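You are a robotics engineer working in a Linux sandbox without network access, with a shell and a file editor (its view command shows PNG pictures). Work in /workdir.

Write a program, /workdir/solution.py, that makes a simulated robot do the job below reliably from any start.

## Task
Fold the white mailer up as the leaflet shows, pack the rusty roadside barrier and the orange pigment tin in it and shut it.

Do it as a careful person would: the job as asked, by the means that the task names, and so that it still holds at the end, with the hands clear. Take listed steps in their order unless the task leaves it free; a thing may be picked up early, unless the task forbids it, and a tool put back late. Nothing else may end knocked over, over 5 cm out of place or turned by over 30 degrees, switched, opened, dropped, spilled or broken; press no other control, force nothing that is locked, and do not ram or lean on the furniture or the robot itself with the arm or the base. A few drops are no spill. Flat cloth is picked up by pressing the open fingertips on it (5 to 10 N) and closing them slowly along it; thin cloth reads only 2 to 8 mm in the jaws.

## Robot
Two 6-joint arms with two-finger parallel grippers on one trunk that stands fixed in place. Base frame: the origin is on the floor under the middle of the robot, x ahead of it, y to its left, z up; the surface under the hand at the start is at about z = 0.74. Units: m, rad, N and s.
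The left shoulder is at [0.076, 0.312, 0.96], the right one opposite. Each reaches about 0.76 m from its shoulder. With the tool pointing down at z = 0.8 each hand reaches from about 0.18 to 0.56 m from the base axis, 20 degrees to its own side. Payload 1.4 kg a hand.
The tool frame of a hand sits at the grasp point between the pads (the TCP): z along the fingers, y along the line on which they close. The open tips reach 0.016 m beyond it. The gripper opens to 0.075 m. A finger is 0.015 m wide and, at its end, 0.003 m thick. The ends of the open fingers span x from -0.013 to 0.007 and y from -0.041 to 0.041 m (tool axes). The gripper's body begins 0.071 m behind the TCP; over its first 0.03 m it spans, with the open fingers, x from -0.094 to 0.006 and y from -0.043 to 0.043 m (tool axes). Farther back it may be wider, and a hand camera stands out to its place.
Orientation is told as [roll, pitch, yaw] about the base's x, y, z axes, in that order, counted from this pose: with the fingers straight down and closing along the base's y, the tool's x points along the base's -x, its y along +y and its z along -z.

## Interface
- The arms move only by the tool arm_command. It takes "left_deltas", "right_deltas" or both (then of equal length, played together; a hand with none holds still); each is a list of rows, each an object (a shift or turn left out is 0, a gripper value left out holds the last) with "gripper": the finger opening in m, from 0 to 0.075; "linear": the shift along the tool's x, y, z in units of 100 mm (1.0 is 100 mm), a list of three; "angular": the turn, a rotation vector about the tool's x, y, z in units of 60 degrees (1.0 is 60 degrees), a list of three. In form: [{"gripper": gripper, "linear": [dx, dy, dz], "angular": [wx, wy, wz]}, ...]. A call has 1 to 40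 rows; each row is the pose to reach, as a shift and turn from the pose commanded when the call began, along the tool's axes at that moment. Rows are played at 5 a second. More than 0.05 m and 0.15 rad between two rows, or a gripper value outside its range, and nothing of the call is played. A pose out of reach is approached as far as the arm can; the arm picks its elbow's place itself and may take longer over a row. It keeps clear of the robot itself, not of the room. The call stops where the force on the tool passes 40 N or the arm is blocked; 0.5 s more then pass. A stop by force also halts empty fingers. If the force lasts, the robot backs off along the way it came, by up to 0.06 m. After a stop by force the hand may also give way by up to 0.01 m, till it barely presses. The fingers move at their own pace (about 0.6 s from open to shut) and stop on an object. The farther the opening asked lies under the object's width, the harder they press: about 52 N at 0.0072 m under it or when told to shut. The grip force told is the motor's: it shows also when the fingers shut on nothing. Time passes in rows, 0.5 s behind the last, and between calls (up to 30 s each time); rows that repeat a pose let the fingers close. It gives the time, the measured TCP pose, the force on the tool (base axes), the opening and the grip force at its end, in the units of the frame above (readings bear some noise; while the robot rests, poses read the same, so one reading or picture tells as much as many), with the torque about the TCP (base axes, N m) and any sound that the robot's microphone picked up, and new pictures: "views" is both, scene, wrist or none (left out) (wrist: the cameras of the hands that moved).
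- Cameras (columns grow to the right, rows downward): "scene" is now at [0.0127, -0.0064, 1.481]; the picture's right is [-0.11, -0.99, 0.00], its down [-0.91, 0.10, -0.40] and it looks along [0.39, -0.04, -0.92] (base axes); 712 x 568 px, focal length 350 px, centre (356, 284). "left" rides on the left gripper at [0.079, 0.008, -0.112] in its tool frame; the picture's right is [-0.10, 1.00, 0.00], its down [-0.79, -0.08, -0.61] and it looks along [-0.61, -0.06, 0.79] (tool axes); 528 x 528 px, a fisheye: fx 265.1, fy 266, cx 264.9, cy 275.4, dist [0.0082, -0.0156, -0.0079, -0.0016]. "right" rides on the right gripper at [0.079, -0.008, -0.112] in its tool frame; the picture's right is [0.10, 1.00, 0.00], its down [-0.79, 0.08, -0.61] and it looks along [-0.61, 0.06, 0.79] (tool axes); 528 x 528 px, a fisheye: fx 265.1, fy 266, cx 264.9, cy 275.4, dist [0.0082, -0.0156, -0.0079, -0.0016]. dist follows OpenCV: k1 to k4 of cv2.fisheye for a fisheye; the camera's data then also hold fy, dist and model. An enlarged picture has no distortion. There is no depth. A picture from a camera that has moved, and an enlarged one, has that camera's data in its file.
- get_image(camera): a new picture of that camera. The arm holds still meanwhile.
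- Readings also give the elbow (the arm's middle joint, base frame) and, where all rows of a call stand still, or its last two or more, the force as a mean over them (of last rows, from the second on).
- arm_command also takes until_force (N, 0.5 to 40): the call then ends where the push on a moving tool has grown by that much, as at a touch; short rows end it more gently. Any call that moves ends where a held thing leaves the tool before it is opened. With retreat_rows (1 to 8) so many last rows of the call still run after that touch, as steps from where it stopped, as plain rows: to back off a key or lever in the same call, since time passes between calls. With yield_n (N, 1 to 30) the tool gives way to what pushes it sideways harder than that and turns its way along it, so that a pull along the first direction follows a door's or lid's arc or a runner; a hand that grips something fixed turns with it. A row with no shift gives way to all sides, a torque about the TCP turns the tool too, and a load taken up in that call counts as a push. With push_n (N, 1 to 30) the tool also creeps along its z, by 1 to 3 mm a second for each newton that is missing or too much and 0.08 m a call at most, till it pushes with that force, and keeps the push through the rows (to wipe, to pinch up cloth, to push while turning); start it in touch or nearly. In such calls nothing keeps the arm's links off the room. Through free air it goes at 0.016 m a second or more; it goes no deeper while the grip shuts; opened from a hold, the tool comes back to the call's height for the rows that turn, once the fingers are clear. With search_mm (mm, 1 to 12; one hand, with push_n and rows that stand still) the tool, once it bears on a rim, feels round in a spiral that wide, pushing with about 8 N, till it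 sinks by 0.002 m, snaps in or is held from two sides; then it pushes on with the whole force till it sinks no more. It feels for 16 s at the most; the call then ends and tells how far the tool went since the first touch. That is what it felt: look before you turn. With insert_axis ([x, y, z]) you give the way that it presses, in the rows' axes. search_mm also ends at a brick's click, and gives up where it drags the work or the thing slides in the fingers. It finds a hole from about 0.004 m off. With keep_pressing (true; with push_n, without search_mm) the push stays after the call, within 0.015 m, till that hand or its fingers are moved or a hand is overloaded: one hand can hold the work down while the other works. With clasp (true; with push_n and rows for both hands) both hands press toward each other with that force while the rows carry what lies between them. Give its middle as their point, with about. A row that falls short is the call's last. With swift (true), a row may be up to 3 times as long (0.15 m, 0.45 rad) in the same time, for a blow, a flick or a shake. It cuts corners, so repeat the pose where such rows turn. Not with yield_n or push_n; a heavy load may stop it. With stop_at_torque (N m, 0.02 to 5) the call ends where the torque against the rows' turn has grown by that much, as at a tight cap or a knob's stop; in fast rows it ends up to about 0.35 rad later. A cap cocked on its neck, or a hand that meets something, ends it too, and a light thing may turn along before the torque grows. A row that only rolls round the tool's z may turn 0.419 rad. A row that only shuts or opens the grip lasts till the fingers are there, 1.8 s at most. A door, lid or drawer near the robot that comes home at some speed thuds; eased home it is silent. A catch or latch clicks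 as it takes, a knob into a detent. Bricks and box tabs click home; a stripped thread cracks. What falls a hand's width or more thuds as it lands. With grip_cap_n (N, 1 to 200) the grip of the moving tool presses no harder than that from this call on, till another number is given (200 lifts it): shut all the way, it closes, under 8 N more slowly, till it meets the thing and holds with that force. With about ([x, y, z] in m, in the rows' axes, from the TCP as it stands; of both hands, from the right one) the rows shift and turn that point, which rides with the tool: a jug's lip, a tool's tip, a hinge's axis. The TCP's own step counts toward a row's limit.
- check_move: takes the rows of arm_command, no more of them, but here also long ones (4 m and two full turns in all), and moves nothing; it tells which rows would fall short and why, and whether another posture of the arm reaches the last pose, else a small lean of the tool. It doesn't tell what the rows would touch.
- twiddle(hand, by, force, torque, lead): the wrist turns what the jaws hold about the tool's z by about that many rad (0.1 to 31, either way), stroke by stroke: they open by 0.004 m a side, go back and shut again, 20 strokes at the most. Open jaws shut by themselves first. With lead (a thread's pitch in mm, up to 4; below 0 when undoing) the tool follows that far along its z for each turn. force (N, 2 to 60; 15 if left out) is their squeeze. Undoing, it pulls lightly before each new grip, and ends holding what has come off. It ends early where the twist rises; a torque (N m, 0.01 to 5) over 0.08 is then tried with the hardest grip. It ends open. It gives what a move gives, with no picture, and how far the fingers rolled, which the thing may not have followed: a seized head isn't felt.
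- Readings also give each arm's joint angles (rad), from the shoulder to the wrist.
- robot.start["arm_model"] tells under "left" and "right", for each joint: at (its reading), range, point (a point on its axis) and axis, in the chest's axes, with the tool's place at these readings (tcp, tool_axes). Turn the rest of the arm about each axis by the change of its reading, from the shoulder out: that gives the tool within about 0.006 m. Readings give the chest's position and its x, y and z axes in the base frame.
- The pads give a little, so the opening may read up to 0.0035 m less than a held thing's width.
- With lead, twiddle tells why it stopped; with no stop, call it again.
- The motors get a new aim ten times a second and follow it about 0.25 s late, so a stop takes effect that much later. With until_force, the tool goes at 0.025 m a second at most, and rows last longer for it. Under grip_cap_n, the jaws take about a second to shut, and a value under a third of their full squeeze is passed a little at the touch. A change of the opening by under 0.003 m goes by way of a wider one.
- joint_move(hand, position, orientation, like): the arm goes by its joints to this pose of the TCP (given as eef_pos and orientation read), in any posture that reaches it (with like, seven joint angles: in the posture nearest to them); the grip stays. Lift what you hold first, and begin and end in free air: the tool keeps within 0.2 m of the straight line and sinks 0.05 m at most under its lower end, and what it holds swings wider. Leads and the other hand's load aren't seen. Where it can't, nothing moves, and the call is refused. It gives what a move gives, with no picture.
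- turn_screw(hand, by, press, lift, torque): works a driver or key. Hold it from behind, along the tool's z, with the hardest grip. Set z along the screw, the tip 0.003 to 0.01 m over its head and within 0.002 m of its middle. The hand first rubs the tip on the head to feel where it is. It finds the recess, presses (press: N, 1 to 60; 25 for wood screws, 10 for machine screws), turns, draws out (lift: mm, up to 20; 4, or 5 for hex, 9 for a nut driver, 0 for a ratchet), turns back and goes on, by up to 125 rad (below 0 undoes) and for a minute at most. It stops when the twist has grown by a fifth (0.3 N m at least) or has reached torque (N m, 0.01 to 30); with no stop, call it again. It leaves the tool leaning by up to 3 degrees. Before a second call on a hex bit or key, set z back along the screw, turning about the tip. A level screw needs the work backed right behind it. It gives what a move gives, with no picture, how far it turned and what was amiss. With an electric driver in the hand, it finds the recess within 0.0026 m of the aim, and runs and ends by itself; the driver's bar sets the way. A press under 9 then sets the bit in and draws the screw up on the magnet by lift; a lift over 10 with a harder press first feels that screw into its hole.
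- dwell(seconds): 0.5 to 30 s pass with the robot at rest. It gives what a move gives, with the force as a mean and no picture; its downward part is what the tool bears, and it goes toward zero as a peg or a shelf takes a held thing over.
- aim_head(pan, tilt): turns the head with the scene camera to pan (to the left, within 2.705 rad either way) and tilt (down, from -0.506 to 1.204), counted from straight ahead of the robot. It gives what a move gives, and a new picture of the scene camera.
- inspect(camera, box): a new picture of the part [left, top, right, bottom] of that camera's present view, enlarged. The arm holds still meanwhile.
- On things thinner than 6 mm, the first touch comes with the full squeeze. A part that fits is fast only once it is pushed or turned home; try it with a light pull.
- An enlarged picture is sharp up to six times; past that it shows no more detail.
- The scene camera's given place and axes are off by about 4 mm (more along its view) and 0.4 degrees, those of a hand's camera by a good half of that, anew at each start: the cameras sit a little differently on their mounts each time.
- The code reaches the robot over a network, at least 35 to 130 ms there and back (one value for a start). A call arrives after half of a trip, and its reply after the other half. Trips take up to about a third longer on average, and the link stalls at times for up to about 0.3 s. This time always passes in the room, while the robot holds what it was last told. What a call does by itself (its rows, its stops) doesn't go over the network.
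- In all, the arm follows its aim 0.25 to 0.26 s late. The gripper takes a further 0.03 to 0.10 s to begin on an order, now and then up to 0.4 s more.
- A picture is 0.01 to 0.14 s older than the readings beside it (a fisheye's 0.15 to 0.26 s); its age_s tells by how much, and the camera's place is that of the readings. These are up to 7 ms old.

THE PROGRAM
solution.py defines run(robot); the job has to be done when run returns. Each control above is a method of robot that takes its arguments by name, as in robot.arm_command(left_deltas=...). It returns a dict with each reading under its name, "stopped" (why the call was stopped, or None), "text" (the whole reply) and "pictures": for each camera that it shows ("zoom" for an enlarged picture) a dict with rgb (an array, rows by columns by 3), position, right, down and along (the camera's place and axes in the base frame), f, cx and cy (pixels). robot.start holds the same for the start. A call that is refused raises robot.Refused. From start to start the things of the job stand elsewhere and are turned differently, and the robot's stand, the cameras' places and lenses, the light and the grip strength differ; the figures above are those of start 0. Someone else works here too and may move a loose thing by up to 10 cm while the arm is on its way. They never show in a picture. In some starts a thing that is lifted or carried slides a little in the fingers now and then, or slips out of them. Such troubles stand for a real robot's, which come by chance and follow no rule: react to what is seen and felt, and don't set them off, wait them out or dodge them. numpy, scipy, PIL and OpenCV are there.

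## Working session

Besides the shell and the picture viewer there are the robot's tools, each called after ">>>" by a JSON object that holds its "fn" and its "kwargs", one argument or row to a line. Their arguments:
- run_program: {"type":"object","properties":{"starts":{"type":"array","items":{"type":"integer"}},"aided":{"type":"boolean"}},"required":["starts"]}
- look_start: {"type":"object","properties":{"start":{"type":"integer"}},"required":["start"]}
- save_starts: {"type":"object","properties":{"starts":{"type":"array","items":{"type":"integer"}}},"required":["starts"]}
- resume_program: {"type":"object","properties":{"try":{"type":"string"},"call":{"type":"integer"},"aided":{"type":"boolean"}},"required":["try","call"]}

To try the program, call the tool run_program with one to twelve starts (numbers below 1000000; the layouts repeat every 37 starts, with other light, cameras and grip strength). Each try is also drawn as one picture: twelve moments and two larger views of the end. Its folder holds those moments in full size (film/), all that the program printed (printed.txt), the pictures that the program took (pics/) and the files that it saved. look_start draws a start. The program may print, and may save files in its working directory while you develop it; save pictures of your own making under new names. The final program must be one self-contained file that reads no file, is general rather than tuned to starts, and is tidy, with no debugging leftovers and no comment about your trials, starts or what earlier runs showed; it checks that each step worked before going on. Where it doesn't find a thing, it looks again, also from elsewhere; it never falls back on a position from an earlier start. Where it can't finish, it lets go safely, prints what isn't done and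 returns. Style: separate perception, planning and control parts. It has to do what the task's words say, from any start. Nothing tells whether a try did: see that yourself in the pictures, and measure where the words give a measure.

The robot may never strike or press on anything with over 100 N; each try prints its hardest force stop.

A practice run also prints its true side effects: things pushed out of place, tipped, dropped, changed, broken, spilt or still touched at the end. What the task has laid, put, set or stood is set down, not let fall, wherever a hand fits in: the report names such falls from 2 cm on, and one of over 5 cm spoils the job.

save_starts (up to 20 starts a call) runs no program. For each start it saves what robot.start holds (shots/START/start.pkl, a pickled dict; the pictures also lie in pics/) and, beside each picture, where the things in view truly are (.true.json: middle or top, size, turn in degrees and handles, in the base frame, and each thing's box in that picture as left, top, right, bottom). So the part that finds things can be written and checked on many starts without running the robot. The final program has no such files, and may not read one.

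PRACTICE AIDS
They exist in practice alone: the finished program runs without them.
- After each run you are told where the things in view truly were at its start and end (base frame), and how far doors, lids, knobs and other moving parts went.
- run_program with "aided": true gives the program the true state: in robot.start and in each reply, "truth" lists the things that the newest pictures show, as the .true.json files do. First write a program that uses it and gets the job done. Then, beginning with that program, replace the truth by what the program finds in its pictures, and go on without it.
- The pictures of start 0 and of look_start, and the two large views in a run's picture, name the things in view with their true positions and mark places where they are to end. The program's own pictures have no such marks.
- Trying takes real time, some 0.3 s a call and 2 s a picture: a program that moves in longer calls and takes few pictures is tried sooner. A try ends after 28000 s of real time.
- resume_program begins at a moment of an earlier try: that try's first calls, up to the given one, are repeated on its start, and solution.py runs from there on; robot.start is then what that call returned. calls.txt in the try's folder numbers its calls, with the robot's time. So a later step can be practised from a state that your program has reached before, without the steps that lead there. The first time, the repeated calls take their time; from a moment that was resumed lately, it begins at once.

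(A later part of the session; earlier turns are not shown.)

>>> {"fn": "run_program", "kwargs": {
  "starts": [0,1,2,6,7,12,16,17],
  "aided": true
}}

```text
start 0: the program ran to its end; ended at 729 s after 304 calls; force stops 0; side effects: none; picture: runs/061_start0/film.png
truly, at the start (base frame, m): white mailer middle [0.445, 0.142, 0.741], turned -52.0 degrees; rusty roadside barrier middle [0.484, -0.181, 0.752], turned 99.0 degrees; white mailer inside top [0.448, 0.144, 0.743], turned -52.0 degrees; orange pigment tin middle [0.58, -0.167, 0.749], turned 85.0 degrees; green rag middle [0.427, -0.524, 0.761], its own corners [[0.432, -0.464, 0.742], [0.345, -0.499, 0.742], [0.502, -0.503, 0.764], [0.529, -0.512, 0.741]], 24% lying open; white mailer left inner wall middle [0.32, 0.301, 0.741], turned to 0.0 degrees (shut 90.0, open 0.0); white mailer left wall top middle [0.342, 0.273, 0.741], turned to 0.0 degrees (shut 90.0, open 0.0); white mailer left back ear middle [0.442, 0.295, 0.741], turned to 0.0 degrees (shut 90.0, open 0.0); white mailer left lid wing middle [0.523, 0.345, 0.741], turned to 0.0 degrees (shut 90.0, open 0.0); white mailer left outer wall middle [0.364, 0.245, 0.741], turned to 0.0 degrees (shut 90.0, open 0.0); orange t-shirt middle [0.672, -0.572, 0.784], its own corners (two of the hem, then the upper outer ends) [[0.578, -0.581, 0.743], [0.682, -0.553, 0.742], [0.591, -0.701, 0.752], [0.603, -0.513, 0.741]], the middle of its top edge [0.782, -0.605, 0.745], 12% lying open; white mailer left front ear middle [0.296, 0.181, 0.741], turned to -0.0 degrees (shut 90.0, open 0.0); white mailer lid middle [0.592, 0.257, 0.741], turned to -0.0 degrees (shut 90.0, open 0.0); white mailer back wall middle [0.519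, 0.2, 0.741], turned to -0.0 degrees (shut 90.0, open 0.0)
truly, at the end (base frame, m): white mailer middle [0.318, 0.186, 0.742], turned -87.0 degrees; rusty roadside barrier middle [0.495, -0.271, 0.752], turned 17.0 degrees; white mailer inside top [0.322, 0.187, 0.743], turned -87.0 degrees; orange pigment tin middle [0.365, -0.296, 0.749], turned -101.0 degrees; white mailer left inner wall middle [0.308, 0.379, 0.764], turned to 43.7 degrees (shut 90.0, open 0.0); white mailer left front ear middle [0.225, 0.304, 0.76], turned to 0.1 degrees (shut 90.0, open 0.0); white mailer left wall top middle [0.309, 0.353, 0.742], turned to 0.8 degrees (shut 90.0, open 0.0); green rag middle [0.427, -0.524, 0.761], its own corners [[0.432, -0.464, 0.742], [0.345, -0.499, 0.742], [0.502, -0.503, 0.764], [0.529, -0.512, 0.741]], 24% lying open; white mailer left outer wall middle [0.311, 0.317, 0.742], turned to 0.0 degrees (shut 90.0, open 0.0); white mailer left back ear middle [0.393, 0.292, 0.778], turned to 76.2 degrees (shut 90.0, open 0.0); white mailer front wall middle [0.231, 0.181, 0.76], turned to 35.3 degrees (shut 90.0, open 0.0)
truly, parts that move: white mailer left inner wall turns from 90 (shut) to 0 (open) degrees: 0 at the start, 0 to 94 on the way, 43.7 at the end; white mailer left wall top turns from 90 (shut) to 0 (open) degrees: 0 at the start, 0 to 10.8 on the way, 0.8 at the end; white mailer left back ear turns from 90 (shut) to 0 (open) degrees: 0 at the start, 0 to 96.1 on the way, 76.2 at the end; white mailer left lid wing turns from 90 (shut) to 0 (open) degrees: 0 at the start, 0 to 0.4 on the way, 0.4 at the end; white mailer left outer wall turns from 90 (shut) to 0 (open) degrees: 0 at the start, -0.3 to 0.9 on the way, 0 at the end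; white mailer left front ear turns from 90 (shut) to 0 (open) degrees: -0 at the start, -0 to 0.1 on the way, 0.1 at the end; white mailer lid turns from 90 (shut) to 0 (open) degrees: -0 at the start, -2 to 0.4 on the way, -1.7 at the end; white mailer back wall turns from 90 (shut) to 0 (open) degrees: -0 at the start, -0.3 to 71.4 on the way, 22 at the end

start 1: the program ran to its end; ended at 112 s after 42 calls; force stops 0; side effects: none; picture: runs/061_start1/film.png
truly, at the start (base frame, m): white mailer middle [0.375, 0.286, 0.741], turned -114.0 degrees; rusty roadside barrier middle [0.351, -0.204, 0.752], turned 20.0 degrees; white mailer inside top [0.378, 0.284, 0.743], turned -114.0 degrees; orange pigment tin middle [0.37, -0.098, 0.749], turned 45.0 degrees; green rag middle [0.277, -0.424, 0.761], its own corners [[0.282, -0.364, 0.742], [0.195, -0.399, 0.742], [0.352, -0.403, 0.764], [0.379, -0.412, 0.741]], 24% lying open; white mailer front wall middle [0.289, 0.324, 0.741], turned to 0.0 degrees (shut 90.0, open 0.0); white mailer right front ear middle [0.24, 0.212, 0.741], turned to -0.0 degrees (shut 90.0, open 0.0); orange t-shirt middle [0.522, -0.472, 0.784], its own corners (two of the hem, then the upper outer ends) [[0.428, -0.481, 0.743], [0.532, -0.453, 0.742], [0.441, -0.601, 0.752], [0.453, -0.413, 0.741]], the middle of its top edge [0.632, -0.505, 0.745], 12% lying open; white mailer right outer wall middle [0.321, 0.166, 0.741], turned to 0.0 degrees (shut 90.0, open 0.0); white mailer right wall top middle [0.307, 0.134, 0.741], turned to 0.0 degrees (shut 90.0, open 0.0); white mailer left front ear middle [0.34, 0.436, 0.741], turned to -0.0 degrees (shut 90.0, open 0.0); white mailer right inner wall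 middle [0.292, 0.101, 0.741], turned to 0.0 degrees (shut 90.0, open 0.0); white mailer back wall middle [0.461, 0.248, 0.741], turned to -0.0 degrees (shut 90.0, open 0.0); white mailer right back ear middle [0.409, 0.136, 0.741], turned to 0.0 degrees (shut 90.0, open 0.0); white mailer left outer wall middle [0.428, 0.406, 0.741], turned to 0.0 degrees (shut 90.0, open 0.0); white mailer left wall top middle [0.443, 0.438, 0.741], turned to 0.0 degrees (shut 90.0, open 0.0)
truly, at the end (base frame, m): white mailer middle [0.375, 0.286, 0.741], turned -114.0 degrees; rusty roadside barrier middle [0.351, -0.204, 0.752], turned 20.0 degrees; white mailer inside top [0.378, 0.284, 0.743], turned -114.0 degrees; orange pigment tin middle [0.37, -0.098, 0.749], turned 45.0 degrees; green rag middle [0.277, -0.424, 0.761], its own corners [[0.282, -0.364, 0.742], [0.195, -0.399, 0.742], [0.352, -0.403, 0.764], [0.379, -0.412, 0.741]], 24% lying open; white mailer left front ear middle [0.34, 0.436, 0.741], turned to -0.0 degrees (shut 90.0, open 0.0); white mailer front wall middle [0.289, 0.324, 0.741], turned to 0.0 degrees (shut 90.0, open 0.0); white mailer left wall top middle [0.443, 0.438, 0.741], turned to 0.0 degrees (shut 90.0, open 0.0); white mailer left outer wall middle [0.428, 0.406, 0.741], turned to 0.0 degrees (shut 90.0, open 0.0); white mailer left inner wall middle [0.457, 0.471, 0.741], turned to 0.0 degrees (shut 90.0, open 0.0); white mailer right front ear middle [0.24, 0.212, 0.741], turned to -0.0 degrees (shut 90.0, open 0.0); orange t-shirt middle [0.522, -0.472, 0.784], its own corners (two of the hem, then the upper outer ends) [[0.428, -0.481, 0.743], [0.532, -0.453, 0.742], [0.441, -0.601, 0.752], [0.453, -0.413, 0.741]], the middle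 of its top edge [0.632, -0.505, 0.745], 12% lying open
truly, parts that move: white mailer front wall turns from 90 (shut) to 0 (open) degrees: 0 at the start, 0 to 0 on the way, 0 at the end; white mailer right front ear turns from 90 (shut) to 0 (open) degrees: -0 at the start, -0 to -0 on the way, -0 at the end; white mailer right outer wall turns from 90 (shut) to 0 (open) degrees: 0 at the start, 0 to 0 on the way, 0 at the end; white mailer right wall top turns from 90 (shut) to 0 (open) degrees: 0 at the start, 0 to 0 on the way, 0 at the end; white mailer left front ear turns from 90 (shut) to 0 (open) degrees: -0 at the start, -0 to -0 on the way, -0 at the end; white mailer right inner wall turns from 90 (shut) to 0 (open) degrees: 0 at the start, 0 to 0 on the way, 0 at the end; white mailer back wall turns from 90 (shut) to 0 (open) degrees: -0 at the start, -0 to -0 on the way, -0 at the end; white mailer right back ear turns from 90 (shut) to 0 (open) degrees: 0 at the start, 0 to 0 on the way, 0 at the end

start 2: the program ran to its end; ended at 106 s after 44 calls; force stops 0; side effects: none; picture: runs/061_start2/film.png
truly, at the start (base frame, m): white mailer middle [0.426, 0.18, 0.741], turned -42.0 degrees; rusty roadside barrier middle [0.4, -0.359, 0.752], turned 166.0 degrees; white mailer inside top [0.429, 0.183, 0.743], turned -42.0 degrees; orange pigment tin middle [0.401, -0.219, 0.749], turned 87.0 degrees; white mailer right front ear middle [0.454, 0.03, 0.741], turned to -0.0 degrees (shut 90.0, open 0.0); white mailer left inner wall middle [0.277, 0.317, 0.741], turned to 0.0 degrees (shut 90.0, open 0.0); white mailer left wall top middle [0.303, 0.293, 0.741], turned to 0.0 degrees (shut 90.0, open 0.0);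 white mailer left back ear middle [0.398, 0.331, 0.741], turned to 0.0 degrees (shut 90.0, open 0.0); white mailer left outer wall middle [0.329, 0.269, 0.741], turned to 0.0 degrees (shut 90.0, open 0.0); mailer leaflet middle [0.687, -0.216, 0.873], turned -95.0 degrees; white mailer front wall middle [0.363, 0.111, 0.741], turned to 0.0 degrees (shut 90.0, open 0.0); white mailer left lid wing middle [0.47, 0.394, 0.741], turned to 0.0 degrees (shut 90.0, open 0.0); white mailer right inner wall middle [0.576, 0.044, 0.741], turned to 0.0 degrees (shut 90.0, open 0.0); white mailer right wall top middle [0.549, 0.068, 0.741], turned to 0.0 degrees (shut 90.0, open 0.0); white mailer right outer wall middle [0.523, 0.092, 0.741], turned to 0.0 degrees (shut 90.0, open 0.0); white mailer left front ear middle [0.273, 0.194, 0.741], turned to -0.0 degrees (shut 90.0, open 0.0)
truly, at the end (base frame, m): white mailer middle [0.426, 0.18, 0.741], turned -42.0 degrees; rusty roadside barrier middle [0.4, -0.359, 0.752], turned 166.0 degrees; white mailer inside top [0.429, 0.183, 0.743], turned -42.0 degrees; orange pigment tin middle [0.401, -0.219, 0.749], turned 87.0 degrees; green rag middle [0.377, -0.574, 0.761], its own corners [[0.382, -0.514, 0.742], [0.295, -0.549, 0.742], [0.452, -0.553, 0.764], [0.479, -0.562, 0.741]], 24% lying open; white mailer left inner wall middle [0.277, 0.317, 0.741], turned to 0.0 degrees (shut 90.0, open 0.0); white mailer left wall top middle [0.303, 0.293, 0.741], turned to 0.0 degrees (shut 90.0, open 0.0); white mailer left back ear middle [0.398, 0.331, 0.741], turned to 0.0 degrees (shut 90.0, open 0.0); white mailer left outer wall middle [0.329, 0.269, 0.741], turned to 0.0 degrees (shut 90.0, open 0.0); white mailer left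 lid wing middle [0.47, 0.394, 0.741], turned to 0.0 degrees (shut 90.0, open 0.0)
truly, parts that move: white mailer right front ear turns from 90 (shut) to 0 (open) degrees: -0 at the start, -0 to -0 on the way, -0 at the end; white mailer left inner wall turns from 90 (shut) to 0 (open) degrees: 0 at the start, 0 to 0 on the way, 0 at the end; white mailer left wall top turns from 90 (shut) to 0 (open) degrees: 0 at the start, 0 to 0 on the way, 0 at the end; white mailer left back ear turns from 90 (shut) to 0 (open) degrees: 0 at the start, 0 to 0 on the way, 0 at the end; white mailer left outer wall turns from 90 (shut) to 0 (open) degrees: 0 at the start, 0 to 0 on the way, 0 at the end; white mailer front wall turns from 90 (shut) to 0 (open) degrees: 0 at the start, 0 to 0 on the way, 0 at the end; white mailer left lid wing turns from 90 (shut) to 0 (open) degrees: 0 at the start, 0 to 0 on the way, 0 at the end; white mailer right inner wall turns from 90 (shut) to 0 (open) degrees: 0 at the start, 0 to 0 on the way, 0 at the end

start 6: the program ran to its end; ended at 409 s after 182 calls; force stops 0; side effects: none; picture: runs/061_start6/film.png
truly, at the start (base frame, m): white mailer middle [0.451, 0.191, 0.741], turned 10.0 degrees; rusty roadside barrier middle [0.282, -0.099, 0.752], turned -91.0 degrees; white mailer inside top [0.45, 0.195, 0.743], turned 10.0 degrees; orange pigment tin middle [0.309, -0.208, 0.749], turned 5.0 degrees; white mailer left back ear middle [0.314, 0.262, 0.741], turned to 0.0 degrees (shut 90.0, open 0.0); white mailer left outer wall middle [0.322, 0.169, 0.741], turned to 0.0 degrees (shut 90.0, open 0.0); white mailer back wall middle [0.435, 0.284, 0.741], turned to -0.0 degrees (shut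 90.0, open 0.0); white mailer left wall top middle [0.287, 0.163, 0.741], turned to 0.0 degrees (shut 90.0, open 0.0); white mailer left lid wing middle [0.309, 0.357, 0.741], turned to 0.0 degrees (shut 90.0, open 0.0); white mailer left inner wall middle [0.252, 0.157, 0.741], turned to 0.0 degrees (shut 90.0, open 0.0); white mailer lid middle [0.419, 0.375, 0.741], turned to -0.0 degrees (shut 90.0, open 0.0); white mailer left front ear middle [0.346, 0.079, 0.741], turned to -0.0 degrees (shut 90.0, open 0.0); white mailer front wall middle [0.467, 0.099, 0.741], turned to 0.0 degrees (shut 90.0, open 0.0); white mailer right back ear middle [0.556, 0.303, 0.741], turned to 0.0 degrees (shut 90.0, open 0.0); white mailer tuck flap middle [0.404, 0.462, 0.741], turned to -0.0 degrees (shut 90.0, open 0.0); white mailer right outer wall middle [0.58, 0.214, 0.741], turned to 0.0 degrees (shut 90.0, open 0.0)
truly, at the end (base frame, m): white mailer middle [0.428, 0.193, 0.742], turned 7.0 degrees; rusty roadside barrier middle [0.299, -0.107, 0.752], turned -106.0 degrees; white mailer inside top [0.427, 0.197, 0.743], turned 7.0 degrees; orange pigment tin middle [0.278, -0.251, 0.749], turned 19.0 degrees; green rag middle [0.327, -0.474, 0.761], its own corners [[0.332, -0.413, 0.742], [0.245, -0.449, 0.742], [0.402, -0.453, 0.764], [0.429, -0.462, 0.741]], 24% lying open; white mailer left lid wing middle [0.294, 0.365, 0.742], turned to 0.3 degrees (shut 90.0, open 0.0); white mailer tuck flap middle [0.393, 0.466, 0.741], turned to 0.0 degrees (shut 90.0, open 0.0); white mailer lid middle [0.404, 0.378, 0.741], turned to 0.0 degrees (shut 90.0, open 0.0); white mailer left back ear middle [0.294, 0.27, 0.742], turned to 0.4 degrees (shut 90.0, open 0.0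); white mailer back wall middle [0.416, 0.287, 0.742], turned to -0.0 degrees (shut 90.0, open 0.0); white mailer right lid wing middle [0.514, 0.393, 0.742], turned to 0.4 degrees (shut 90.0, open 0.0)
truly, parts that move: white mailer left back ear turns from 90 (shut) to 0 (open) degrees: 0 at the start, 0 to 0.4 on the way, 0.4 at the end; white mailer left outer wall turns from 90 (shut) to 0 (open) degrees: 0 at the start, -0.1 to 0.5 on the way, 0 at the end; white mailer back wall turns from 90 (shut) to 0 (open) degrees: -0 at the start, -0.1 to 0.1 on the way, -0 at the end; white mailer left wall top turns from 90 (shut) to 0 (open) degrees: 0 at the start, -0.2 to 0.6 on the way, -0.2 at the end; white mailer left lid wing turns from 90 (shut) to 0 (open) degrees: 0 at the start, 0 to 0.3 on the way, 0.3 at the end; white mailer left inner wall turns from 90 (shut) to 0 (open) degrees: 0 at the start, -0.2 to 0.2 on the way, 0.2 at the end; white mailer lid turns from 90 (shut) to 0 (open) degrees: -0 at the start, -0 to 0.1 on the way, 0 at the end; white mailer left front ear turns from 90 (shut) to 0 (open) degrees: -0 at the start, -0 to -0 on the way, 0 at the end

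start 7: the program ran to its end; ended at 579 s after 272 calls; force stops 6, the hardest at 40 N; side effects: none; picture: runs/061_start7/film.png
truly, at the start (base frame, m): white mailer middle [0.291, 0.37, 0.741], turned -86.0 degrees; rusty roadside barrier middle [0.319, -0.105, 0.752], turned -80.0 degrees; white mailer inside top [0.295, 0.37, 0.743], turned -86.0 degrees; orange pigment tin middle [0.299, 0.043, 0.749], turned -137.0 degrees; green rag middle [0.277, -0.374, 0.761], its own corners [[0.282, -0.313, 0.742], [0.195, -0.349, 0.742], [0.352, -0.353, 0.764], [0.379, -0.362, 0.741]], 24% lying open; white mailer right outer wall middle [0.3, 0.239, 0.741], turned to 0.0 degrees (shut 90.0, open 0.0); white mailer right front ear middle [0.207, 0.241, 0.741], turned to -0.0 degrees (shut 90.0, open 0.0); white mailer right wall top middle [0.302, 0.203, 0.741], turned to 0.0 degrees (shut 90.0, open 0.0); orange t-shirt middle [0.522, -0.422, 0.784], its own corners (two of the hem, then the upper outer ends) [[0.428, -0.43, 0.743], [0.533, -0.403, 0.742], [0.442, -0.551, 0.752], [0.453, -0.363, 0.741]], the middle of its top edge [0.632, -0.454, 0.745], 12% lying open; white mailer front wall middle [0.198, 0.364, 0.741], turned to 0.0 degrees (shut 90.0, open 0.0); white mailer right back ear middle [0.392, 0.253, 0.741], turned to 0.0 degrees (shut 90.0, open 0.0); white mailer right inner wall middle [0.304, 0.168, 0.741], turned to 0.0 degrees (shut 90.0, open 0.0); white mailer back wall middle [0.385, 0.375, 0.741], turned to -0.0 degrees (shut 90.0, open 0.0); white mailer left outer wall middle [0.283, 0.5, 0.741], turned to 0.0 degrees (shut 90.0, open 0.0); white mailer left front ear middle [0.191, 0.486, 0.741], turned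 to -0.0 degrees (shut 90.0, open 0.0); white mailer right lid wing middle [0.485, 0.27, 0.741], turned to 0.0 degrees (shut 90.0, open 0.0)
truly, at the end (base frame, m): white mailer middle [0.396, 0.344, 0.742], turned -93.0 degrees; rusty roadside barrier middle [0.302, -0.253, 0.752], turned 171.0 degrees; white mailer inside top [0.4, 0.343, 0.743], turned -93.0 degrees; orange pigment tin middle [0.44, -0.249, 0.749], turned -124.0 degrees; white mailer left front ear middle [0.31, 0.47, 0.742], turned to 0.2 degrees (shut 90.0, open 0.0); white mailer front wall middle [0.303, 0.348, 0.742], turned to 0.0 degrees (shut 90.0, open 0.0); white mailer left outer wall middle [0.403, 0.474, 0.742], turned to 0.0 degrees (shut 90.0, open 0.0); white mailer left wall top middle [0.404, 0.51, 0.742], turned to -0.1 degrees (shut 90.0, open 0.0); white mailer left inner wall middle [0.406, 0.54, 0.76], turned to 35.6 degrees (shut 90.0, open 0.0); white mailer left back ear middle [0.494, 0.452, 0.762], turned to 48.1 degrees (shut 90.0, open 0.0); white mailer right front ear middle [0.298, 0.226, 0.742], turned to 0.6 degrees (shut 90.0, open 0.0); white mailer back wall middle [0.49, 0.339, 0.742], turned to -0.0 degrees (shut 90.0, open 0.0); white mailer right outer wall middle [0.39, 0.213, 0.742], turned to 0.1 degrees (shut 90.0, open 0.0); white mailer right wall top middle [0.388, 0.177, 0.742], turned to 0.7 degrees (shut 90.0, open 0.0); white mailer right back ear middle [0.483, 0.221, 0.756], turned to 33.0 degrees (shut 90.0, open 0.0); white mailer right inner wall middle [0.387, 0.151, 0.764], turned to 43.8 degrees (shut 90.0, open 0.0)
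truly, parts that move: white mailer right outer wall turns from 90 (shut) to 0 (open) degrees: 0 at the start, -0.2 to 1.3 on the way, 0.1 at the end; white mailer right front ear turns from 90 (shut) to 0 (open) degrees: -0 at the start, -0 to 0.6 on the way, 0.6 at the end; white mailer right wall top turns from 90 (shut) to 0 (open) degrees: 0 at the start, 0 to 10.1 on the way, 0.7 at the end; white mailer front wall turns from 90 (shut) to 0 (open) degrees: 0 at the start, -0.7 to 0.3 on the way, 0 at the end; white mailer right back ear turns from 90 (shut) to 0 (open) degrees: 0 at the start, 0 to 73 on the way, 33 at the end; white mailer right inner wall turns from 90 (shut) to 0 (open) degrees: 0 at the start, -0.1 to 94.2 on the way, 43.8 at the end; white mailer back wall turns from 90 (shut) to 0 (open) degrees: -0 at the start, -0.1 to 0.1 on the way, -0 at the end; white mailer left outer wall turns from 90 (shut) to 0 (open) degrees: 0 at the start, -0.1 to 0.4 on the way, 0 at the end

start 12: the program ran to its end; ended at 442 s after 186 calls; force stops 0; side effects: none; picture: runs/061_start12/film.png
truly, at the start (base frame, m): white mailer middle [0.371, -0.001, 0.741], turned 53.0 degrees; rusty roadside barrier middle [0.392, -0.348, 0.752], turned -31.0 degrees; white mailer inside top [0.368, 0.002, 0.743], turned 53.0 degrees; orange pigment tin middle [0.403, -0.234, 0.749], turned -40.0 degrees; white mailer back wall middle [0.296, 0.056, 0.741], turned to -0.0 degrees (shut 90.0, open 0.0); white mailer left back ear middle [0.224, -0.043, 0.741], turned to 0.0 degrees (shut 90.0, open 0.0); white mailer left front ear middle [0.372, -0.154, 0.741], turned to -0.0 degrees (shut 90.0, open 0.0); white mailer left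 outer wall middle [0.293, -0.106, 0.741], turned to 0.0 degrees (shut 90.0, open 0.0); white mailer left lid wing middle [0.155, 0.023, 0.741], turned to 0.0 degrees (shut 90.0, open 0.0); white mailer lid middle [0.222, 0.111, 0.741], turned to -0.0 degrees (shut 90.0, open 0.0); white mailer left wall top middle [0.271, -0.134, 0.741], turned to 0.0 degrees (shut 90.0, open 0.0); white mailer left inner wall middle [0.25, -0.162, 0.741], turned to 0.0 degrees (shut 90.0, open 0.0); white mailer right back ear middle [0.37, 0.153, 0.741], turned to 0.0 degrees (shut 90.0, open 0.0); white mailer front wall middle [0.446, -0.057, 0.741], turned to 0.0 degrees (shut 90.0, open 0.0); white mailer right lid wing middle [0.288, 0.201, 0.741], turned to 0.0 degrees (shut 90.0, open 0.0); white mailer tuck flap middle [0.151, 0.164, 0.741], turned to -0.0 degrees (shut 90.0, open 0.0)
truly, at the end (base frame, m): white mailer middle [0.371, 0.004, 0.742], turned 53.0 degrees; rusty roadside barrier middle [0.392, -0.348, 0.752], turned -31.0 degrees; white mailer inside top [0.368, 0.006, 0.743], turned 53.0 degrees; orange pigment tin middle [0.454, -0.283, 0.749], turned -55.0 degrees; white mailer left inner wall middle [0.249, -0.157, 0.742], turned to -0.0 degrees (shut 90.0, open 0.0); white mailer left wall top middle [0.27, -0.129, 0.742], turned to -0.0 degrees (shut 90.0, open 0.0); white mailer left front ear middle [0.366, -0.146, 0.76], turned to 0.0 degrees (shut 90.0, open 0.0); white mailer left outer wall middle [0.292, -0.1, 0.742], turned to 0.0 degrees (shut 90.0, open 0.0); white mailer left back ear middle [0.223, -0.038, 0.742], turned to 0.0 degrees (shut 90.0, open 0.0); white mailer front wall middle [0.441, -0.049, 0.76], turned to 35.3 degrees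 (shut 90.0, open 0.0); white mailer back wall middle [0.296, 0.061, 0.742], turned to -0.0 degrees (shut 90.0, open 0.0); white mailer left lid wing middle [0.155, 0.028, 0.742], turned to 0.0 degrees (shut 90.0, open 0.0); white mailer lid middle [0.222, 0.117, 0.742], turned to 0.0 degrees (shut 90.0, open 0.0); white mailer right front ear middle [0.514, 0.049, 0.76], turned to -0.0 degrees (shut 90.0, open 0.0); white mailer right outer wall middle [0.45, 0.109, 0.742], turned to -0.0 degrees (shut 90.0, open 0.0); white mailer right back ear middle [0.368, 0.153, 0.758], turned to 36.7 degrees (shut 90.0, open 0.0)
truly, parts that move: white mailer back wall turns from 90 (shut) to 0 (open) degrees: -0 at the start, -0.1 to 0.2 on the way, -0 at the end; white mailer left back ear turns from 90 (shut) to 0 (open) degrees: 0 at the start, 0 to 0 on the way, 0 at the end; white mailer left front ear turns from 90 (shut) to 0 (open) degrees: -0 at the start, -0 to -0 on the way, 0 at the end; white mailer left outer wall turns from 90 (shut) to 0 (open) degrees: 0 at the start, 0 to 0.7 on the way, 0 at the end; white mailer left lid wing turns from 90 (shut) to 0 (open) degrees: 0 at the start, 0 to 0 on the way, 0 at the end; white mailer lid turns from 90 (shut) to 0 (open) degrees: -0 at the start, -0 to 0.1 on the way, 0 at the end; white mailer left wall top turns from 90 (shut) to 0 (open) degrees: 0 at the start, 0 to 0 on the way, -0 at the end; white mailer left inner wall turns from 90 (shut) to 0 (open) degrees: 0 at the start, 0 to 0 on the way, -0 at the end

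start 16: the program ran to its end; ended at 590 s after 269 calls; force stops 3, the hardest at 40 N; side effects: none; picture: runs/061_start16/film.png
truly, at the start (base frame, m): white mailer middle [0.311, 0.281, 0.741], turned -60.0 degrees; rusty roadside barrier middle [0.243, -0.012, 0.752], turned 108.0 degrees; white mailer inside top [0.315, 0.283, 0.743], turned -60.0 degrees; orange pigment tin middle [0.484, 0.033, 0.749], turned 150.0 degrees; green rag middle [0.277, -0.424, 0.761], its own corners [[0.282, -0.364, 0.742], [0.195, -0.399, 0.742], [0.352, -0.403, 0.764], [0.379, -0.412, 0.741]], 24% lying open; white mailer front wall middle [0.23, 0.233, 0.741], turned to 0.0 degrees (shut 90.0, open 0.0); white mailer left outer wall middle [0.245, 0.394, 0.741], turned to 0.0 degrees (shut 90.0, open 0.0); white mailer left front ear middle [0.169, 0.34, 0.741], turned to -0.0 degrees (shut 90.0, open 0.0); white mailer back wall middle [0.393, 0.328, 0.741], turned to -0.0 degrees (shut 90.0, open 0.0); white mailer left wall top middle [0.227, 0.425, 0.741], turned to 0.0 degrees (shut 90.0, open 0.0); white mailer left back ear middle [0.329, 0.433, 0.741], turned to 0.0 degrees (shut 90.0, open 0.0); white mailer right outer wall middle [0.378, 0.168, 0.741], turned to 0.0 degrees (shut 90.0, open 0.0); white mailer right front ear middle [0.293, 0.128, 0.741], turned to -0.0 degrees (shut 90.0, open 0.0); orange t-shirt middle [0.522, -0.472, 0.784], its own corners (two of the hem, then the upper outer ends) [[0.428, -0.481, 0.743], [0.532, -0.453, 0.742], [0.441, -0.601, 0.752], [0.453, -0.413, 0.741]], the middle of its top edge [0.632, -0.505, 0.745], 12% lying open; white mailer left inner wall middle [0.209, 0.455, 0.741], turned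 to 0.0 degrees (shut 90.0, open 0.0); white mailer right back ear middle [0.453, 0.222, 0.741], turned to 0.0 degrees (shut 90.0, open 0.0)
truly, at the end (base frame, m): white mailer middle [0.325, 0.249, 0.742], turned -64.0 degrees; rusty roadside barrier middle [0.243, -0.012, 0.752], turned 108.0 degrees; white mailer inside top [0.328, 0.25, 0.743], turned -64.0 degrees; orange pigment tin middle [0.473, -0.274, 0.749], turned 55.0 degrees; white mailer left inner wall middle [0.236, 0.43, 0.742], turned to 0.1 degrees (shut 90.0, open 0.0); white mailer left wall top middle [0.251, 0.398, 0.742], turned to -0.1 degrees (shut 90.0, open 0.0); white mailer left outer wall middle [0.267, 0.366, 0.742], turned to -0.0 degrees (shut 90.0, open 0.0); white mailer left back ear middle [0.355, 0.397, 0.754], turned to 27.4 degrees (shut 90.0, open 0.0); white mailer left front ear middle [0.191, 0.319, 0.757], turned to -0.0 degrees (shut 90.0, open 0.0); white mailer left lid wing middle [0.444, 0.431, 0.742], turned to 0.4 degrees (shut 90.0, open 0.0); white mailer back wall middle [0.409, 0.29, 0.742], turned to -0.0 degrees (shut 90.0, open 0.0); white mailer front wall middle [0.245, 0.209, 0.758], turned to 30.5 degrees (shut 90.0, open 0.0); white mailer lid middle [0.492, 0.331, 0.742], turned to 0.0 degrees (shut 90.0, open 0.0); green rag middle [0.277, -0.424, 0.761], its own corners [[0.282, -0.364, 0.742], [0.195, -0.399, 0.742], [0.352, -0.403, 0.764], [0.379, -0.412, 0.741]], 24% lying open; white mailer right back ear middle [0.46, 0.185, 0.758], turned to 37.6 degrees (shut 90.0, open 0.0); white mailer tuck flap middle [0.572, 0.37, 0.742], turned to -0.0 degrees (shut 90.0, open 0.0)
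truly, parts that move: white mailer front wall turns from 90 (shut) to 0 (open) degrees: 0 at the start, 0 to 67.5 on the way, 30.5 at the end; white mailer left outer wall turns from 90 (shut) to 0 (open) degrees: 0 at the start, -0.2 to 0.2 on the way, -0 at the end; white mailer left front ear turns from 90 (shut) to 0 (open) degrees: -0 at the start, -0 to -0 on the way, -0 at the end; white mailer back wall turns from 90 (shut) to 0 (open) degrees: -0 at the start, -0.1 to 0.1 on the way, -0 at the end; white mailer left wall top turns from 90 (shut) to 0 (open) degrees: 0 at the start, -0.8 to 1.8 on the way, -0.1 at the end; white mailer left back ear turns from 90 (shut) to 0 (open) degrees: 0 at the start, 0 to 76.7 on the way, 27.4 at the end; white mailer right outer wall turns from 90 (shut) to 0 (open) degrees: 0 at the start, -0.2 to 0.5 on the way, -0 at the end; white mailer right front ear turns from 90 (shut) to 0 (open) degrees: -0 at the start, -0 to -0 on the way, 0 at the end

start 17: the program ran to its end; ended at 804 s after 305 calls; force stops 0; side effects: none; picture: runs/061_start17/film.png
truly, at the start (base frame, m): white mailer middle [0.458, 0.187, 0.741], turned -72.0 degrees; rusty roadside barrier middle [0.498, -0.148, 0.752], turned -21.0 degrees; white mailer inside top [0.462, 0.188, 0.743], turned -72.0 degrees; orange pigment tin middle [0.359, -0.289, 0.749], turned -114.0 degrees; white mailer front wall middle [0.369, 0.159, 0.741], turned to 0.0 degrees (shut 90.0, open 0.0); white mailer left front ear middle [0.333, 0.276, 0.741], turned to -0.0 degrees (shut 90.0, open 0.0); white mailer left outer wall middle [0.419, 0.312, 0.741], turned to 0.0 degrees (shut 90.0, open 0.0); white mailer left wall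 top middle [0.408, 0.346, 0.741], turned to 0.0 degrees (shut 90.0, open 0.0); green rag middle [0.427, -0.474, 0.761], its own corners [[0.432, -0.413, 0.742], [0.345, -0.449, 0.742], [0.502, -0.453, 0.764], [0.529, -0.461, 0.741]], 24% lying open; white mailer right front ear middle [0.407, 0.042, 0.741], turned to -0.0 degrees (shut 90.0, open 0.0); white mailer left inner wall middle [0.397, 0.38, 0.741], turned to 0.0 degrees (shut 90.0, open 0.0); white mailer back wall middle [0.548, 0.215, 0.741], turned to -0.0 degrees (shut 90.0, open 0.0); white mailer left back ear middle [0.51, 0.332, 0.741], turned to 0.0 degrees (shut 90.0, open 0.0); white mailer right outer wall middle [0.498, 0.062, 0.741], turned to 0.0 degrees (shut 90.0, open 0.0); white mailer right wall top middle [0.509, 0.028, 0.741], turned to 0.0 degrees (shut 90.0, open 0.0); white mailer right back ear middle [0.584, 0.098, 0.741], turned to 0.0 degrees (shut 90.0, open 0.0)
truly, at the end (base frame, m): white mailer middle [0.365, 0.229, 0.742], turned -103.0 degrees; rusty roadside barrier middle [0.521, -0.279, 0.752], turned 15.0 degrees; white mailer inside top [0.369, 0.228, 0.743], turned -103.0 degrees; orange pigment tin middle [0.359, -0.289, 0.749], turned -114.0 degrees; white mailer left inner wall middle [0.408, 0.417, 0.764], turned to 43.6 degrees (shut 90.0, open 0.0); white mailer left wall top middle [0.402, 0.392, 0.742], turned to 1.2 degrees (shut 90.0, open 0.0); white mailer left outer wall middle [0.394, 0.357, 0.742], turned to 0.1 degrees (shut 90.0, open 0.0); white mailer left front ear middle [0.305, 0.369, 0.755], turned to 0.0 degrees (shut 90.0, open 0.0); white mailer left back ear middle [0.469, 0.31, 0.776], turned to 75.6 degrees (shut 90.0, open 0.0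); white mailer left lid wing middle [0.567, 0.297, 0.778], turned to 1.0 degrees (shut 90.0, open 0.0); white mailer front wall middle [0.277, 0.25, 0.756], turned to 26.5 degrees (shut 90.0, open 0.0); white mailer back wall middle [0.455, 0.208, 0.751], turned to 16.8 degrees (shut 90.0, open 0.0); white mailer lid middle [0.542, 0.189, 0.778], turned to -0.2 degrees (shut 90.0, open 0.0); white mailer right back ear middle [0.424, 0.111, 0.776], turned to 75.3 degrees (shut 90.0, open 0.0); green rag middle [0.427, -0.474, 0.761], its own corners [[0.432, -0.413, 0.742], [0.345, -0.449, 0.742], [0.502, -0.453, 0.764], [0.529, -0.461, 0.741]], 24% lying open; white mailer right front ear middle [0.25, 0.13, 0.755], turned to 0.1 degrees (shut 90.0, open 0.0)
truly, parts that move: white mailer front wall turns from 90 (shut) to 0 (open) degrees: 0 at the start, 0 to 61.5 on the way, 26.5 at the end; white mailer left front ear turns from 90 (shut) to 0 (open) degrees: -0 at the start, -0 to 0.1 on the way, 0 at the end; white mailer left outer wall turns from 90 (shut) to 0 (open) degrees: 0 at the start, -0.2 to 1.2 on the way, 0.1 at the end; white mailer left wall top turns from 90 (shut) to 0 (open) degrees: 0 at the start, 0 to 10.2 on the way, 1.2 at the end; white mailer right front ear turns from 90 (shut) to 0 (open) degrees: -0 at the start, -0 to 0.2 on the way, 0.1 at the end; white mailer left inner wall turns from 90 (shut) to 0 (open) degrees: 0 at the start, 0 to 91.3 on the way, 43.6 at the end; white mailer back wall turns from 90 (shut) to 0 (open) degrees: -0 at the start, -0.6 to 22 on the way, 16.8 at the end; white mailer left back ear turns from 90 (shut) to 0 (open) degrees: 0 at the start, 0 to 96.1 on the way, 75.6 at the end
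```

```bash
cd /workdir; pkill -f "seq 1 200"; head -30 /tmp/top.log | cut -c1-130; for s in 1 2; do echo "#### $s"; cut -c1-230 runs/061_start$s/log.txt | tail -22; done
```

```text
07:30:59
%CPU   RSS ELAPSED CMD
 0.3     0   20709 [kdamond.0]
 0.2 14540   41907 /process_api --firecracker-init --addr 0.0.0.0:2024 --max-ws-buffer-size 32768 --block-local-connections --log-
 0.0  1088   41902 line_io_tools/binary_backend --uid 1000 --gid 1000 --startup-timeout 60 --env {"AWS_CA_BUNDLE": "/etc/ssl/certs
 0.0     0   41907 [rcu_preempt]
 0.0     0    1961 [kworker/1:2-mm_percpu_wq]
 0.0     0    1681 [kworker/0:0-events]
 0.0     0     145 [kworker/1:1-events]
 0.0     0     359 [kworker/0:1-virtio_vsock]
 0.0     0   41907 [khugepaged]
 0.0     0   41907 [kcompactd0]
07:31:59
%CPU   RSS ELAPSED CMD
 0.3     0   20769 [kdamond.0]
 0.2 17948   41967 /process_api --firecracker-init --addr 0.0.0.0:2024 --max-ws-buffer-size 32768 --block-local-connections --log-
07:32:59
%CPU   RSS ELAPSED CMD
#### 1
>> sur
[ 0.175  0.725 -0.33   0.56 ]  @370,285,-112 {'next table': ([0.6, -0.66, 0.74], 0), 'leaflet': ([0.663, -0.153, 0.849], -2)}
== sur call 5 t=9 real=12
>> cal
Traceback (most recent call last):
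  File "solution.py", line 2481, in stages
    print('>>',n); f(J); checkpoint(J,n)
                   ~^^^
  File "solution.py", line 2490, in cal
    s=J.calibrate(); print(len(s),'sights',[(h,np.degrees(J.eyes.errors[h][:6]).round(1),(J.eyes.errors[h][6:9]*1000).round(1)) for h in HANDS],J.eyes.head_error*1000)
  File "solution.py", line 1855, in calibrate
    self.find_goods(GOODS)
    ~~~~~~~~~~~~~~~^^^^^^^
  File "solution.py", line 1820, in find_goods
    raise Stuck(f"the {name} isn't to be seen")
sol.Stuck: the barrier isn't to be seen

#### 2
>> sur
[ 0.265  0.845 -0.485  0.42 ]  @435,180,-40 {'next table': ([0.6, -0.815, 0.74], 0), 'leaflet': ([0.728, -0.224, 0.849], -5)}
== sur call 5 t=10 real=12
>> cal
Traceback (most recent call last):
  File "solution.py", line 2481, in stages
    print('>>',n); f(J); checkpoint(J,n)
                   ~^^^
  File "solution.py", line 2490, in cal
    s=J.calibrate(); print(len(s),'sights',[(h,np.degrees(J.eyes.errors[h][:6]).round(1),(J.eyes.errors[h][6:9]*1000).round(1)) for h in HANDS],J.eyes.head_error*1000)
  File "solution.py", line 1855, in calibrate
    self.find_goods(GOODS)
    ~~~~~~~~~~~~~~~^^^^^^^
  File "solution.py", line 1820, in find_goods
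    raise Stuck(f"the {name} isn't to be seen")
sol.Stuck: the barrier isn't to be seen
```

```bash
cd /workdir; for s in 6 12; do echo "#### $s"; cut -c1-190 runs/061_start$s/log.txt | grep -v "^  File\|^    " | tail -62; done
```

```text
#### 6
  left at [ 0.272 -0.249  0.75 ] [ 0.27  -0.251  0.749] 0.0
  plan(1) the barrier R 0.0 turn=-14 end=-72 lean=0
  [73] picked R tip[-207, -262, 3] err[-1, 1, 3] w=2.7 F[1, 1, 7] |  @451,191,10
  !! ASTRAY File "solution.py", line 2114, in pick
  [77] look 414/414  @446,195,10 | true:  451,191,10
   {'barrier': ([0.293, -0.106, 0.752], 74), 'tin': ([0.274, -0.251, 0.75], 0)} [([0.299, -0.107, 0.752], -106.0, 0), ([0.278, -0.251, 0.749], 19.0, 0)]
== aside call 81 t=160 real=245
>> edges
  plan(9) the edge of the front L 0.0 along=-36 pitch=-0 flip=1
  [84] look 367/371  @447,193,10 | true:  451,191,10
  [90] shut L tip[-55, -91, -1] err[-6, 1, -2] w=71.8 F[0, 0, 27] |  @451,190,10
  [91] tipped L tip[-48, -79, 24] err[2, 0, -6] w=51.9 F[0, 0, 24] | front=19 @451,192,10
  [94] look 361/371 front=18 @444,196,10 | true:  450,194,9
  plan(1) the edge of the front L 0.0 along=-50 pitch=-0 flip=0
  [97] look 373/377 front=18 @445,195,9 | true:  450,194,9
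  [103] shut L tip[-63, -91, -1] err[-4, 0, -2] w=66.1 F[1, 0, 26] |  @450,190,10
  [104] tipped L tip[-58, -81, 25] err[1, -2, -2] w=56.6 F[1, -2, 25] | front=70 @450,191,10
  [107] look 377/379 front=32 @445,193,10 | true:  450,191,9
  plan(8) the edge of the right back ear L 0.4 along=5 pitch=3 flip=0
  [110] look 524/547 front=32 @446,196,10 | true:  450,191,9
  [116] shut L tip[121, 90, -4] err[-2, 2, -5] w=63.6 F[0, 0, 25] | front=33 @454,192,9
   !! call 118 stopped: stopped in row 11 (left hand): the arm was blocked (hand on something outside); the commanded pose is now the measured one
  [118] tipped L tip[119, 86, 34] err[0, 0, 0] w=48.4 F[0, 0, 3] | Rbe=21 @453,192,9
  [121] look 558/584 front=32 Rbe=21 @446,196,10 | true:  451,191,10
  plan(1) the edge of the right back ear L 0.6 along=5 pitch=4 flip=1
  [125] look 616/627 front=32 Rbe=21 @446,195,10 | true:  451,191,10
  [129] shut L tip[120, 88, -3] err[0, 1, -4] w=61.9 F[0, 0, 25] |  @457,192,10
   !! call 130 stopped: stopped in row 25 (left hand): the arm was blocked (hand on something outside); the commanded pose is now the measured one
  [130] tipped L tip[116, 85, 33] err[0, 0, 0] w=45.6 F[0, 0, 5] | Rbe=55 @455,191,10
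  [133] look 596/617 front=31 Rbe=25 @446,195,10 | true:  450,190,10
  plan(1) the edge of the right back ear L 0.4 along=5 pitch=3 flip=0
  [137] look 622/632 front=31 Rbe=26 @446,194,10 | true:  450,190,10
  [143] shut L tip[119, 90, -4] err[0, 2, -6] w=58.5 F[1, -1, 24] | Rbe=26 @457,191,10
   !! call 144 stopped: stopped in row 26 (left hand): the arm was blocked (hand on something outside); the commanded pose is now the measured one
  [144] tipped L tip[111, 86, 28] err[0, 0, 0] w=39.8 F[1, 0, 1] | Rbe=88 @458,191,10
  [147] look 603/622 front=31 Rbe=47 @448,194,10 | true:  454,191,10
  plan(8) the edge of the left inner L 3.3 along=-40 pitch=-8 flip=0
  [151] look 303/306 front=32 Rbe=48 @446,189,9 | true:  451,188,9
   !! call 156 the arm can: row 12 (row 12: the arm would meet the robot's body; short by 0.007 m and 0.017 rad)
  [157] shut L tip[-206, -44, 0] err[-1, 0, 0] w=69.9 F[0, 0, 19] | Rbe=47 @450,188,9
   !! call 158 the arm can: row 1 (row 1: the arm would meet the robot's body; short by 0.003 m and 0.0 rad)
  [158] tipped L tip[-200, -44, 3] err[0, 0, 0] w=69.9 F[1, -1, 22] |  @450,188,9
  [161] look 267/282 front=25 Rbe=48 @422,194,8 | true:  428,193,7
  plan(11) the right back ear L 231.7 along=-8 out=25 pitch=0 flip=-1
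  !! STUCK no hand can get at the right back ear
  !! ASTRAY File "solution.py", line 1946, in set_out
   !! call 162 the arm can: row 1 (row 1: the arm would meet the robot's body; short by 0.01 m and 0.035 rad)
  [166] look 443/449 front=24 Rbe=48 @423,197,8 | true:  428,193,7
  plan(8) the right back ear L 234.9 along=-12 out=24 pitch=-3 flip=-1
  !! STUCK no hand can get at the right back ear
  !! ASTRAY File "solution.py", line 1946, in set_out
  [172] look 444/450 front=24 Rbe=48 @423,197,8 | true:  428,193,7
  plan(8) the right back ear L 235.1 along=-12 out=22 pitch=-2 flip=-1
  !! STUCK no hand can get at the right back ear
  !! ASTRAY File "solution.py", line 1946, in set_out
  [178] look 443/449 front=24 Rbe=48 @423,197,8 | true:  428,193,7
  plan(8) the right back ear L 236.2 along=-8 out=27 pitch=-2 flip=-0
  !! STUCK no hand can get at the right back ear
  !! ASTRAY File "solution.py", line 1946, in set_out
me)), name), 7)
AssertionError

#### 12
>> edges
  plan(10) the edge of the front R 0.0 along=-72 pitch=0 flip=1
  [60] look 536/618  @377,-3,53 | true:  371,-1,53
  [66] shut R tip[-80, -91, -1] err[-5, 1, -2] w=72.3 F[0, 0, 25] |  @372,-1,53
  [67] tipped R tip[-74, -82, 30] err[1, -4, 0] w=60.5 F[3, -2, 26] | front=49 @370,0,53
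  [70] look 512/595 front=21 @375,-3,52 | true:  369,0,53
  plan(2) the edge of the front R 0.0 along=-31 pitch=-0 flip=0
  [73] look 548/620 front=21 @375,-2,52 | true:  369,0,53
  [79] shut R tip[-50, -89, 0] err[-4, 1, -2] w=70.0 F[-1, 0, 26] | front=22 @371,-1,53
  [80] tipped R tip[-44, -82, 28] err[2, -6, -1] w=55.2 F[-4, -5, 25] | front=75 @371,-1,53
  [83] look 544/620 front=35 @376,-3,52 | true:  370,-1,53
  plan(7) the edge of the right back ear L 0.0 along=5 pitch=0 flip=-1
  [87] look 501/570 front=35 @375,-3,52 | true:  370,-1,53
  [92] shut L tip[122, 92, 0] err[0, 3, -1] w=66.8 F[0, -1, 26] | front=36 @371,2,52
  [93] tipped L tip[114, 89, 27] err[5, -1, 0] w=53.4 F[3, -1, 22] | Rbe=51 @370,0,53
  [96] look 500/568 front=35 Rbe=21 @376,-2,52 | true:  370,0,53
  plan(1) the edge of the right back ear L 0.0 along=5 pitch=0 flip=-0
  [99] look 507/577 front=35 Rbe=21 @375,-3,52 | true:  370,0,53
  [104] shut L tip[120, 93, 0] err[0, 4, -1] w=65.8 F[-1, 0, 27] | Rbe=22 @372,3,52
  [105] tipped L tip[113, 89, 26] err[7, 0, -1] w=48.1 F[4, -1, 21] | Rbe=76 @372,3,52
  [108] look 521/591 front=35 Rbe=36 @377,0,52 | true:  371,3,53
  plan(6) the edge of the right inner L 0.1 along=12 pitch=-2 flip=-1
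  [111] look 481/531 front=36 Rbe=36 @377,1,52 | true:  371,3,53
  [117] shut L tip[199, 16, -1] err[-1, 5, -2] w=70.8 F[-1, 2, 25] | Rbe=37 @373,4,53
  [118] tipped L tip[189, 9, 30] err[2, -2, 1] w=63.1 F[2, 2, 26] | Rtop=4 Rinner=49 @372,4,53
  [121] look 486/537 front=36 Rbe=36 Rinner=21 @376,1,52 | true:  371,3,53
  plan(1) the edge of the right inner L 0.1 along=13 pitch=-2 flip=-1
  [124] look 489/541 front=35 Rbe=36 Rinner=21 @376,-0,52 | true:  371,3,53
  [130] shut L tip[197, 17, -1] err[-1, 5, -2] w=69.8 F[-2, 1, 26] | Rtop=1 Rinner=20 @372,5,53
  [131] tipped L tip[188, 10, 27] err[3, -2, -1] w=55.9 F[3, 3, 25] | Rinner=75 @372,5,53
  [134] look 491/537 front=36 Rbe=36 Rinner=36 @376,2,52 | true:  371,4,53
  plan(6) the edge of the left inner R 3.1 along=-40 pitch=-9 flip=-1
   !! call 136  the arm can: row 34 (row 34: the arm would meet the robot's body; short by 0.008 m and 0.052 rad)
  !! ASTRAY File "solution.py", line 1765, in go
   !! call 137  the arm can: row 1 (row 1: the arm would meet the robot's body; short by 0.003 m and 0.017 rad)
  [141] look 309/356 front=35 Rbe=38 Rinner=36 @377,2,52 | true:  371,4,53
  plan(2) the edge of the left inner R 2.9 along=-40 pitch=-9 flip=-0
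   !! call 146  the arm can: row 34 (row 34: the arm would meet the robot's body; short by 0.007 m and 0.052 rad)
  !! ASTRAY File "solution.py", line 1765, in go
   !! call 147  the arm can: row 1 (row 1: the arm would meet the robot's body; short by 0.004 m and 0.017 rad)
  [151] look 308/355 front=35 Rbe=38 Rinner=36 @377,2,52 | true:  371,4,53
  plan(2) the edge of the left inner R 2.9 along=-40 pitch=-8 flip=-0
   !! call 156  the arm can: row 34 (row 34: the arm would meet the robot's body; short by 0.008 m and 0.07 rad)
  !! ASTRAY File "solution.py", line 1765, in go
   !! call 157  the arm can: row 1 (row 1: the arm would meet the robot's body; short by 0.003 m and 0.017 rad)
  [161] look 309/357 front=35 Rbe=38 Rinner=36 @377,2,52 | true:  371,4,53
  plan(2) the edge of the left inner R 2.9 along=-40 pitch=-9 flip=-0
   !! call 166  the arm can: row 34 (row 34: the arm would meet the robot's body; short by 0.007 m and 0.052 rad)
  !! ASTRAY File "solution.py", line 1765, in go
   !! call 167  the arm can: row 1 (row 1: the arm would meet the robot's body; short by 0.003 m and 0.017 rad)
  [171] look 309/360 front=35 Rbe=38 Rinner=36 @377,2,52 | true:  371,4,53
  plan(2) the edge of the left inner R 2.9 along=-40 pitch=-9 flip=-0
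   !! call 176  the arm can: row 34 (row 34: the arm would meet the robot's body; short by 0.009 m and 0.07 rad)
  !! ASTRAY File "solution.py", line 1765, in go
   !! call 177  the arm can: row 1 (row 1: the arm would meet the robot's body; short by 0.003 m and 0.017 rad)
  [181] look 308/358 front=35 Rbe=38 Rinner=36 @377,2,52 | true:  371,4,53
  plan(2) the edge of the left inner R 2.9 along=-40 pitch=-8 flip=-1
   !! call 186  the arm can: row 34 (row 34: the arm would meet the robot's body; short by 0.007 m and 0.052 rad)
  !! ASTRAY File "solution.py", line 1765, in go
^^^^^^^^^^^^^^^^^^^^^^^^^^^^^^^^^^^^^^^^^^^^^^^^^^^^^^^^^^
AssertionError
```

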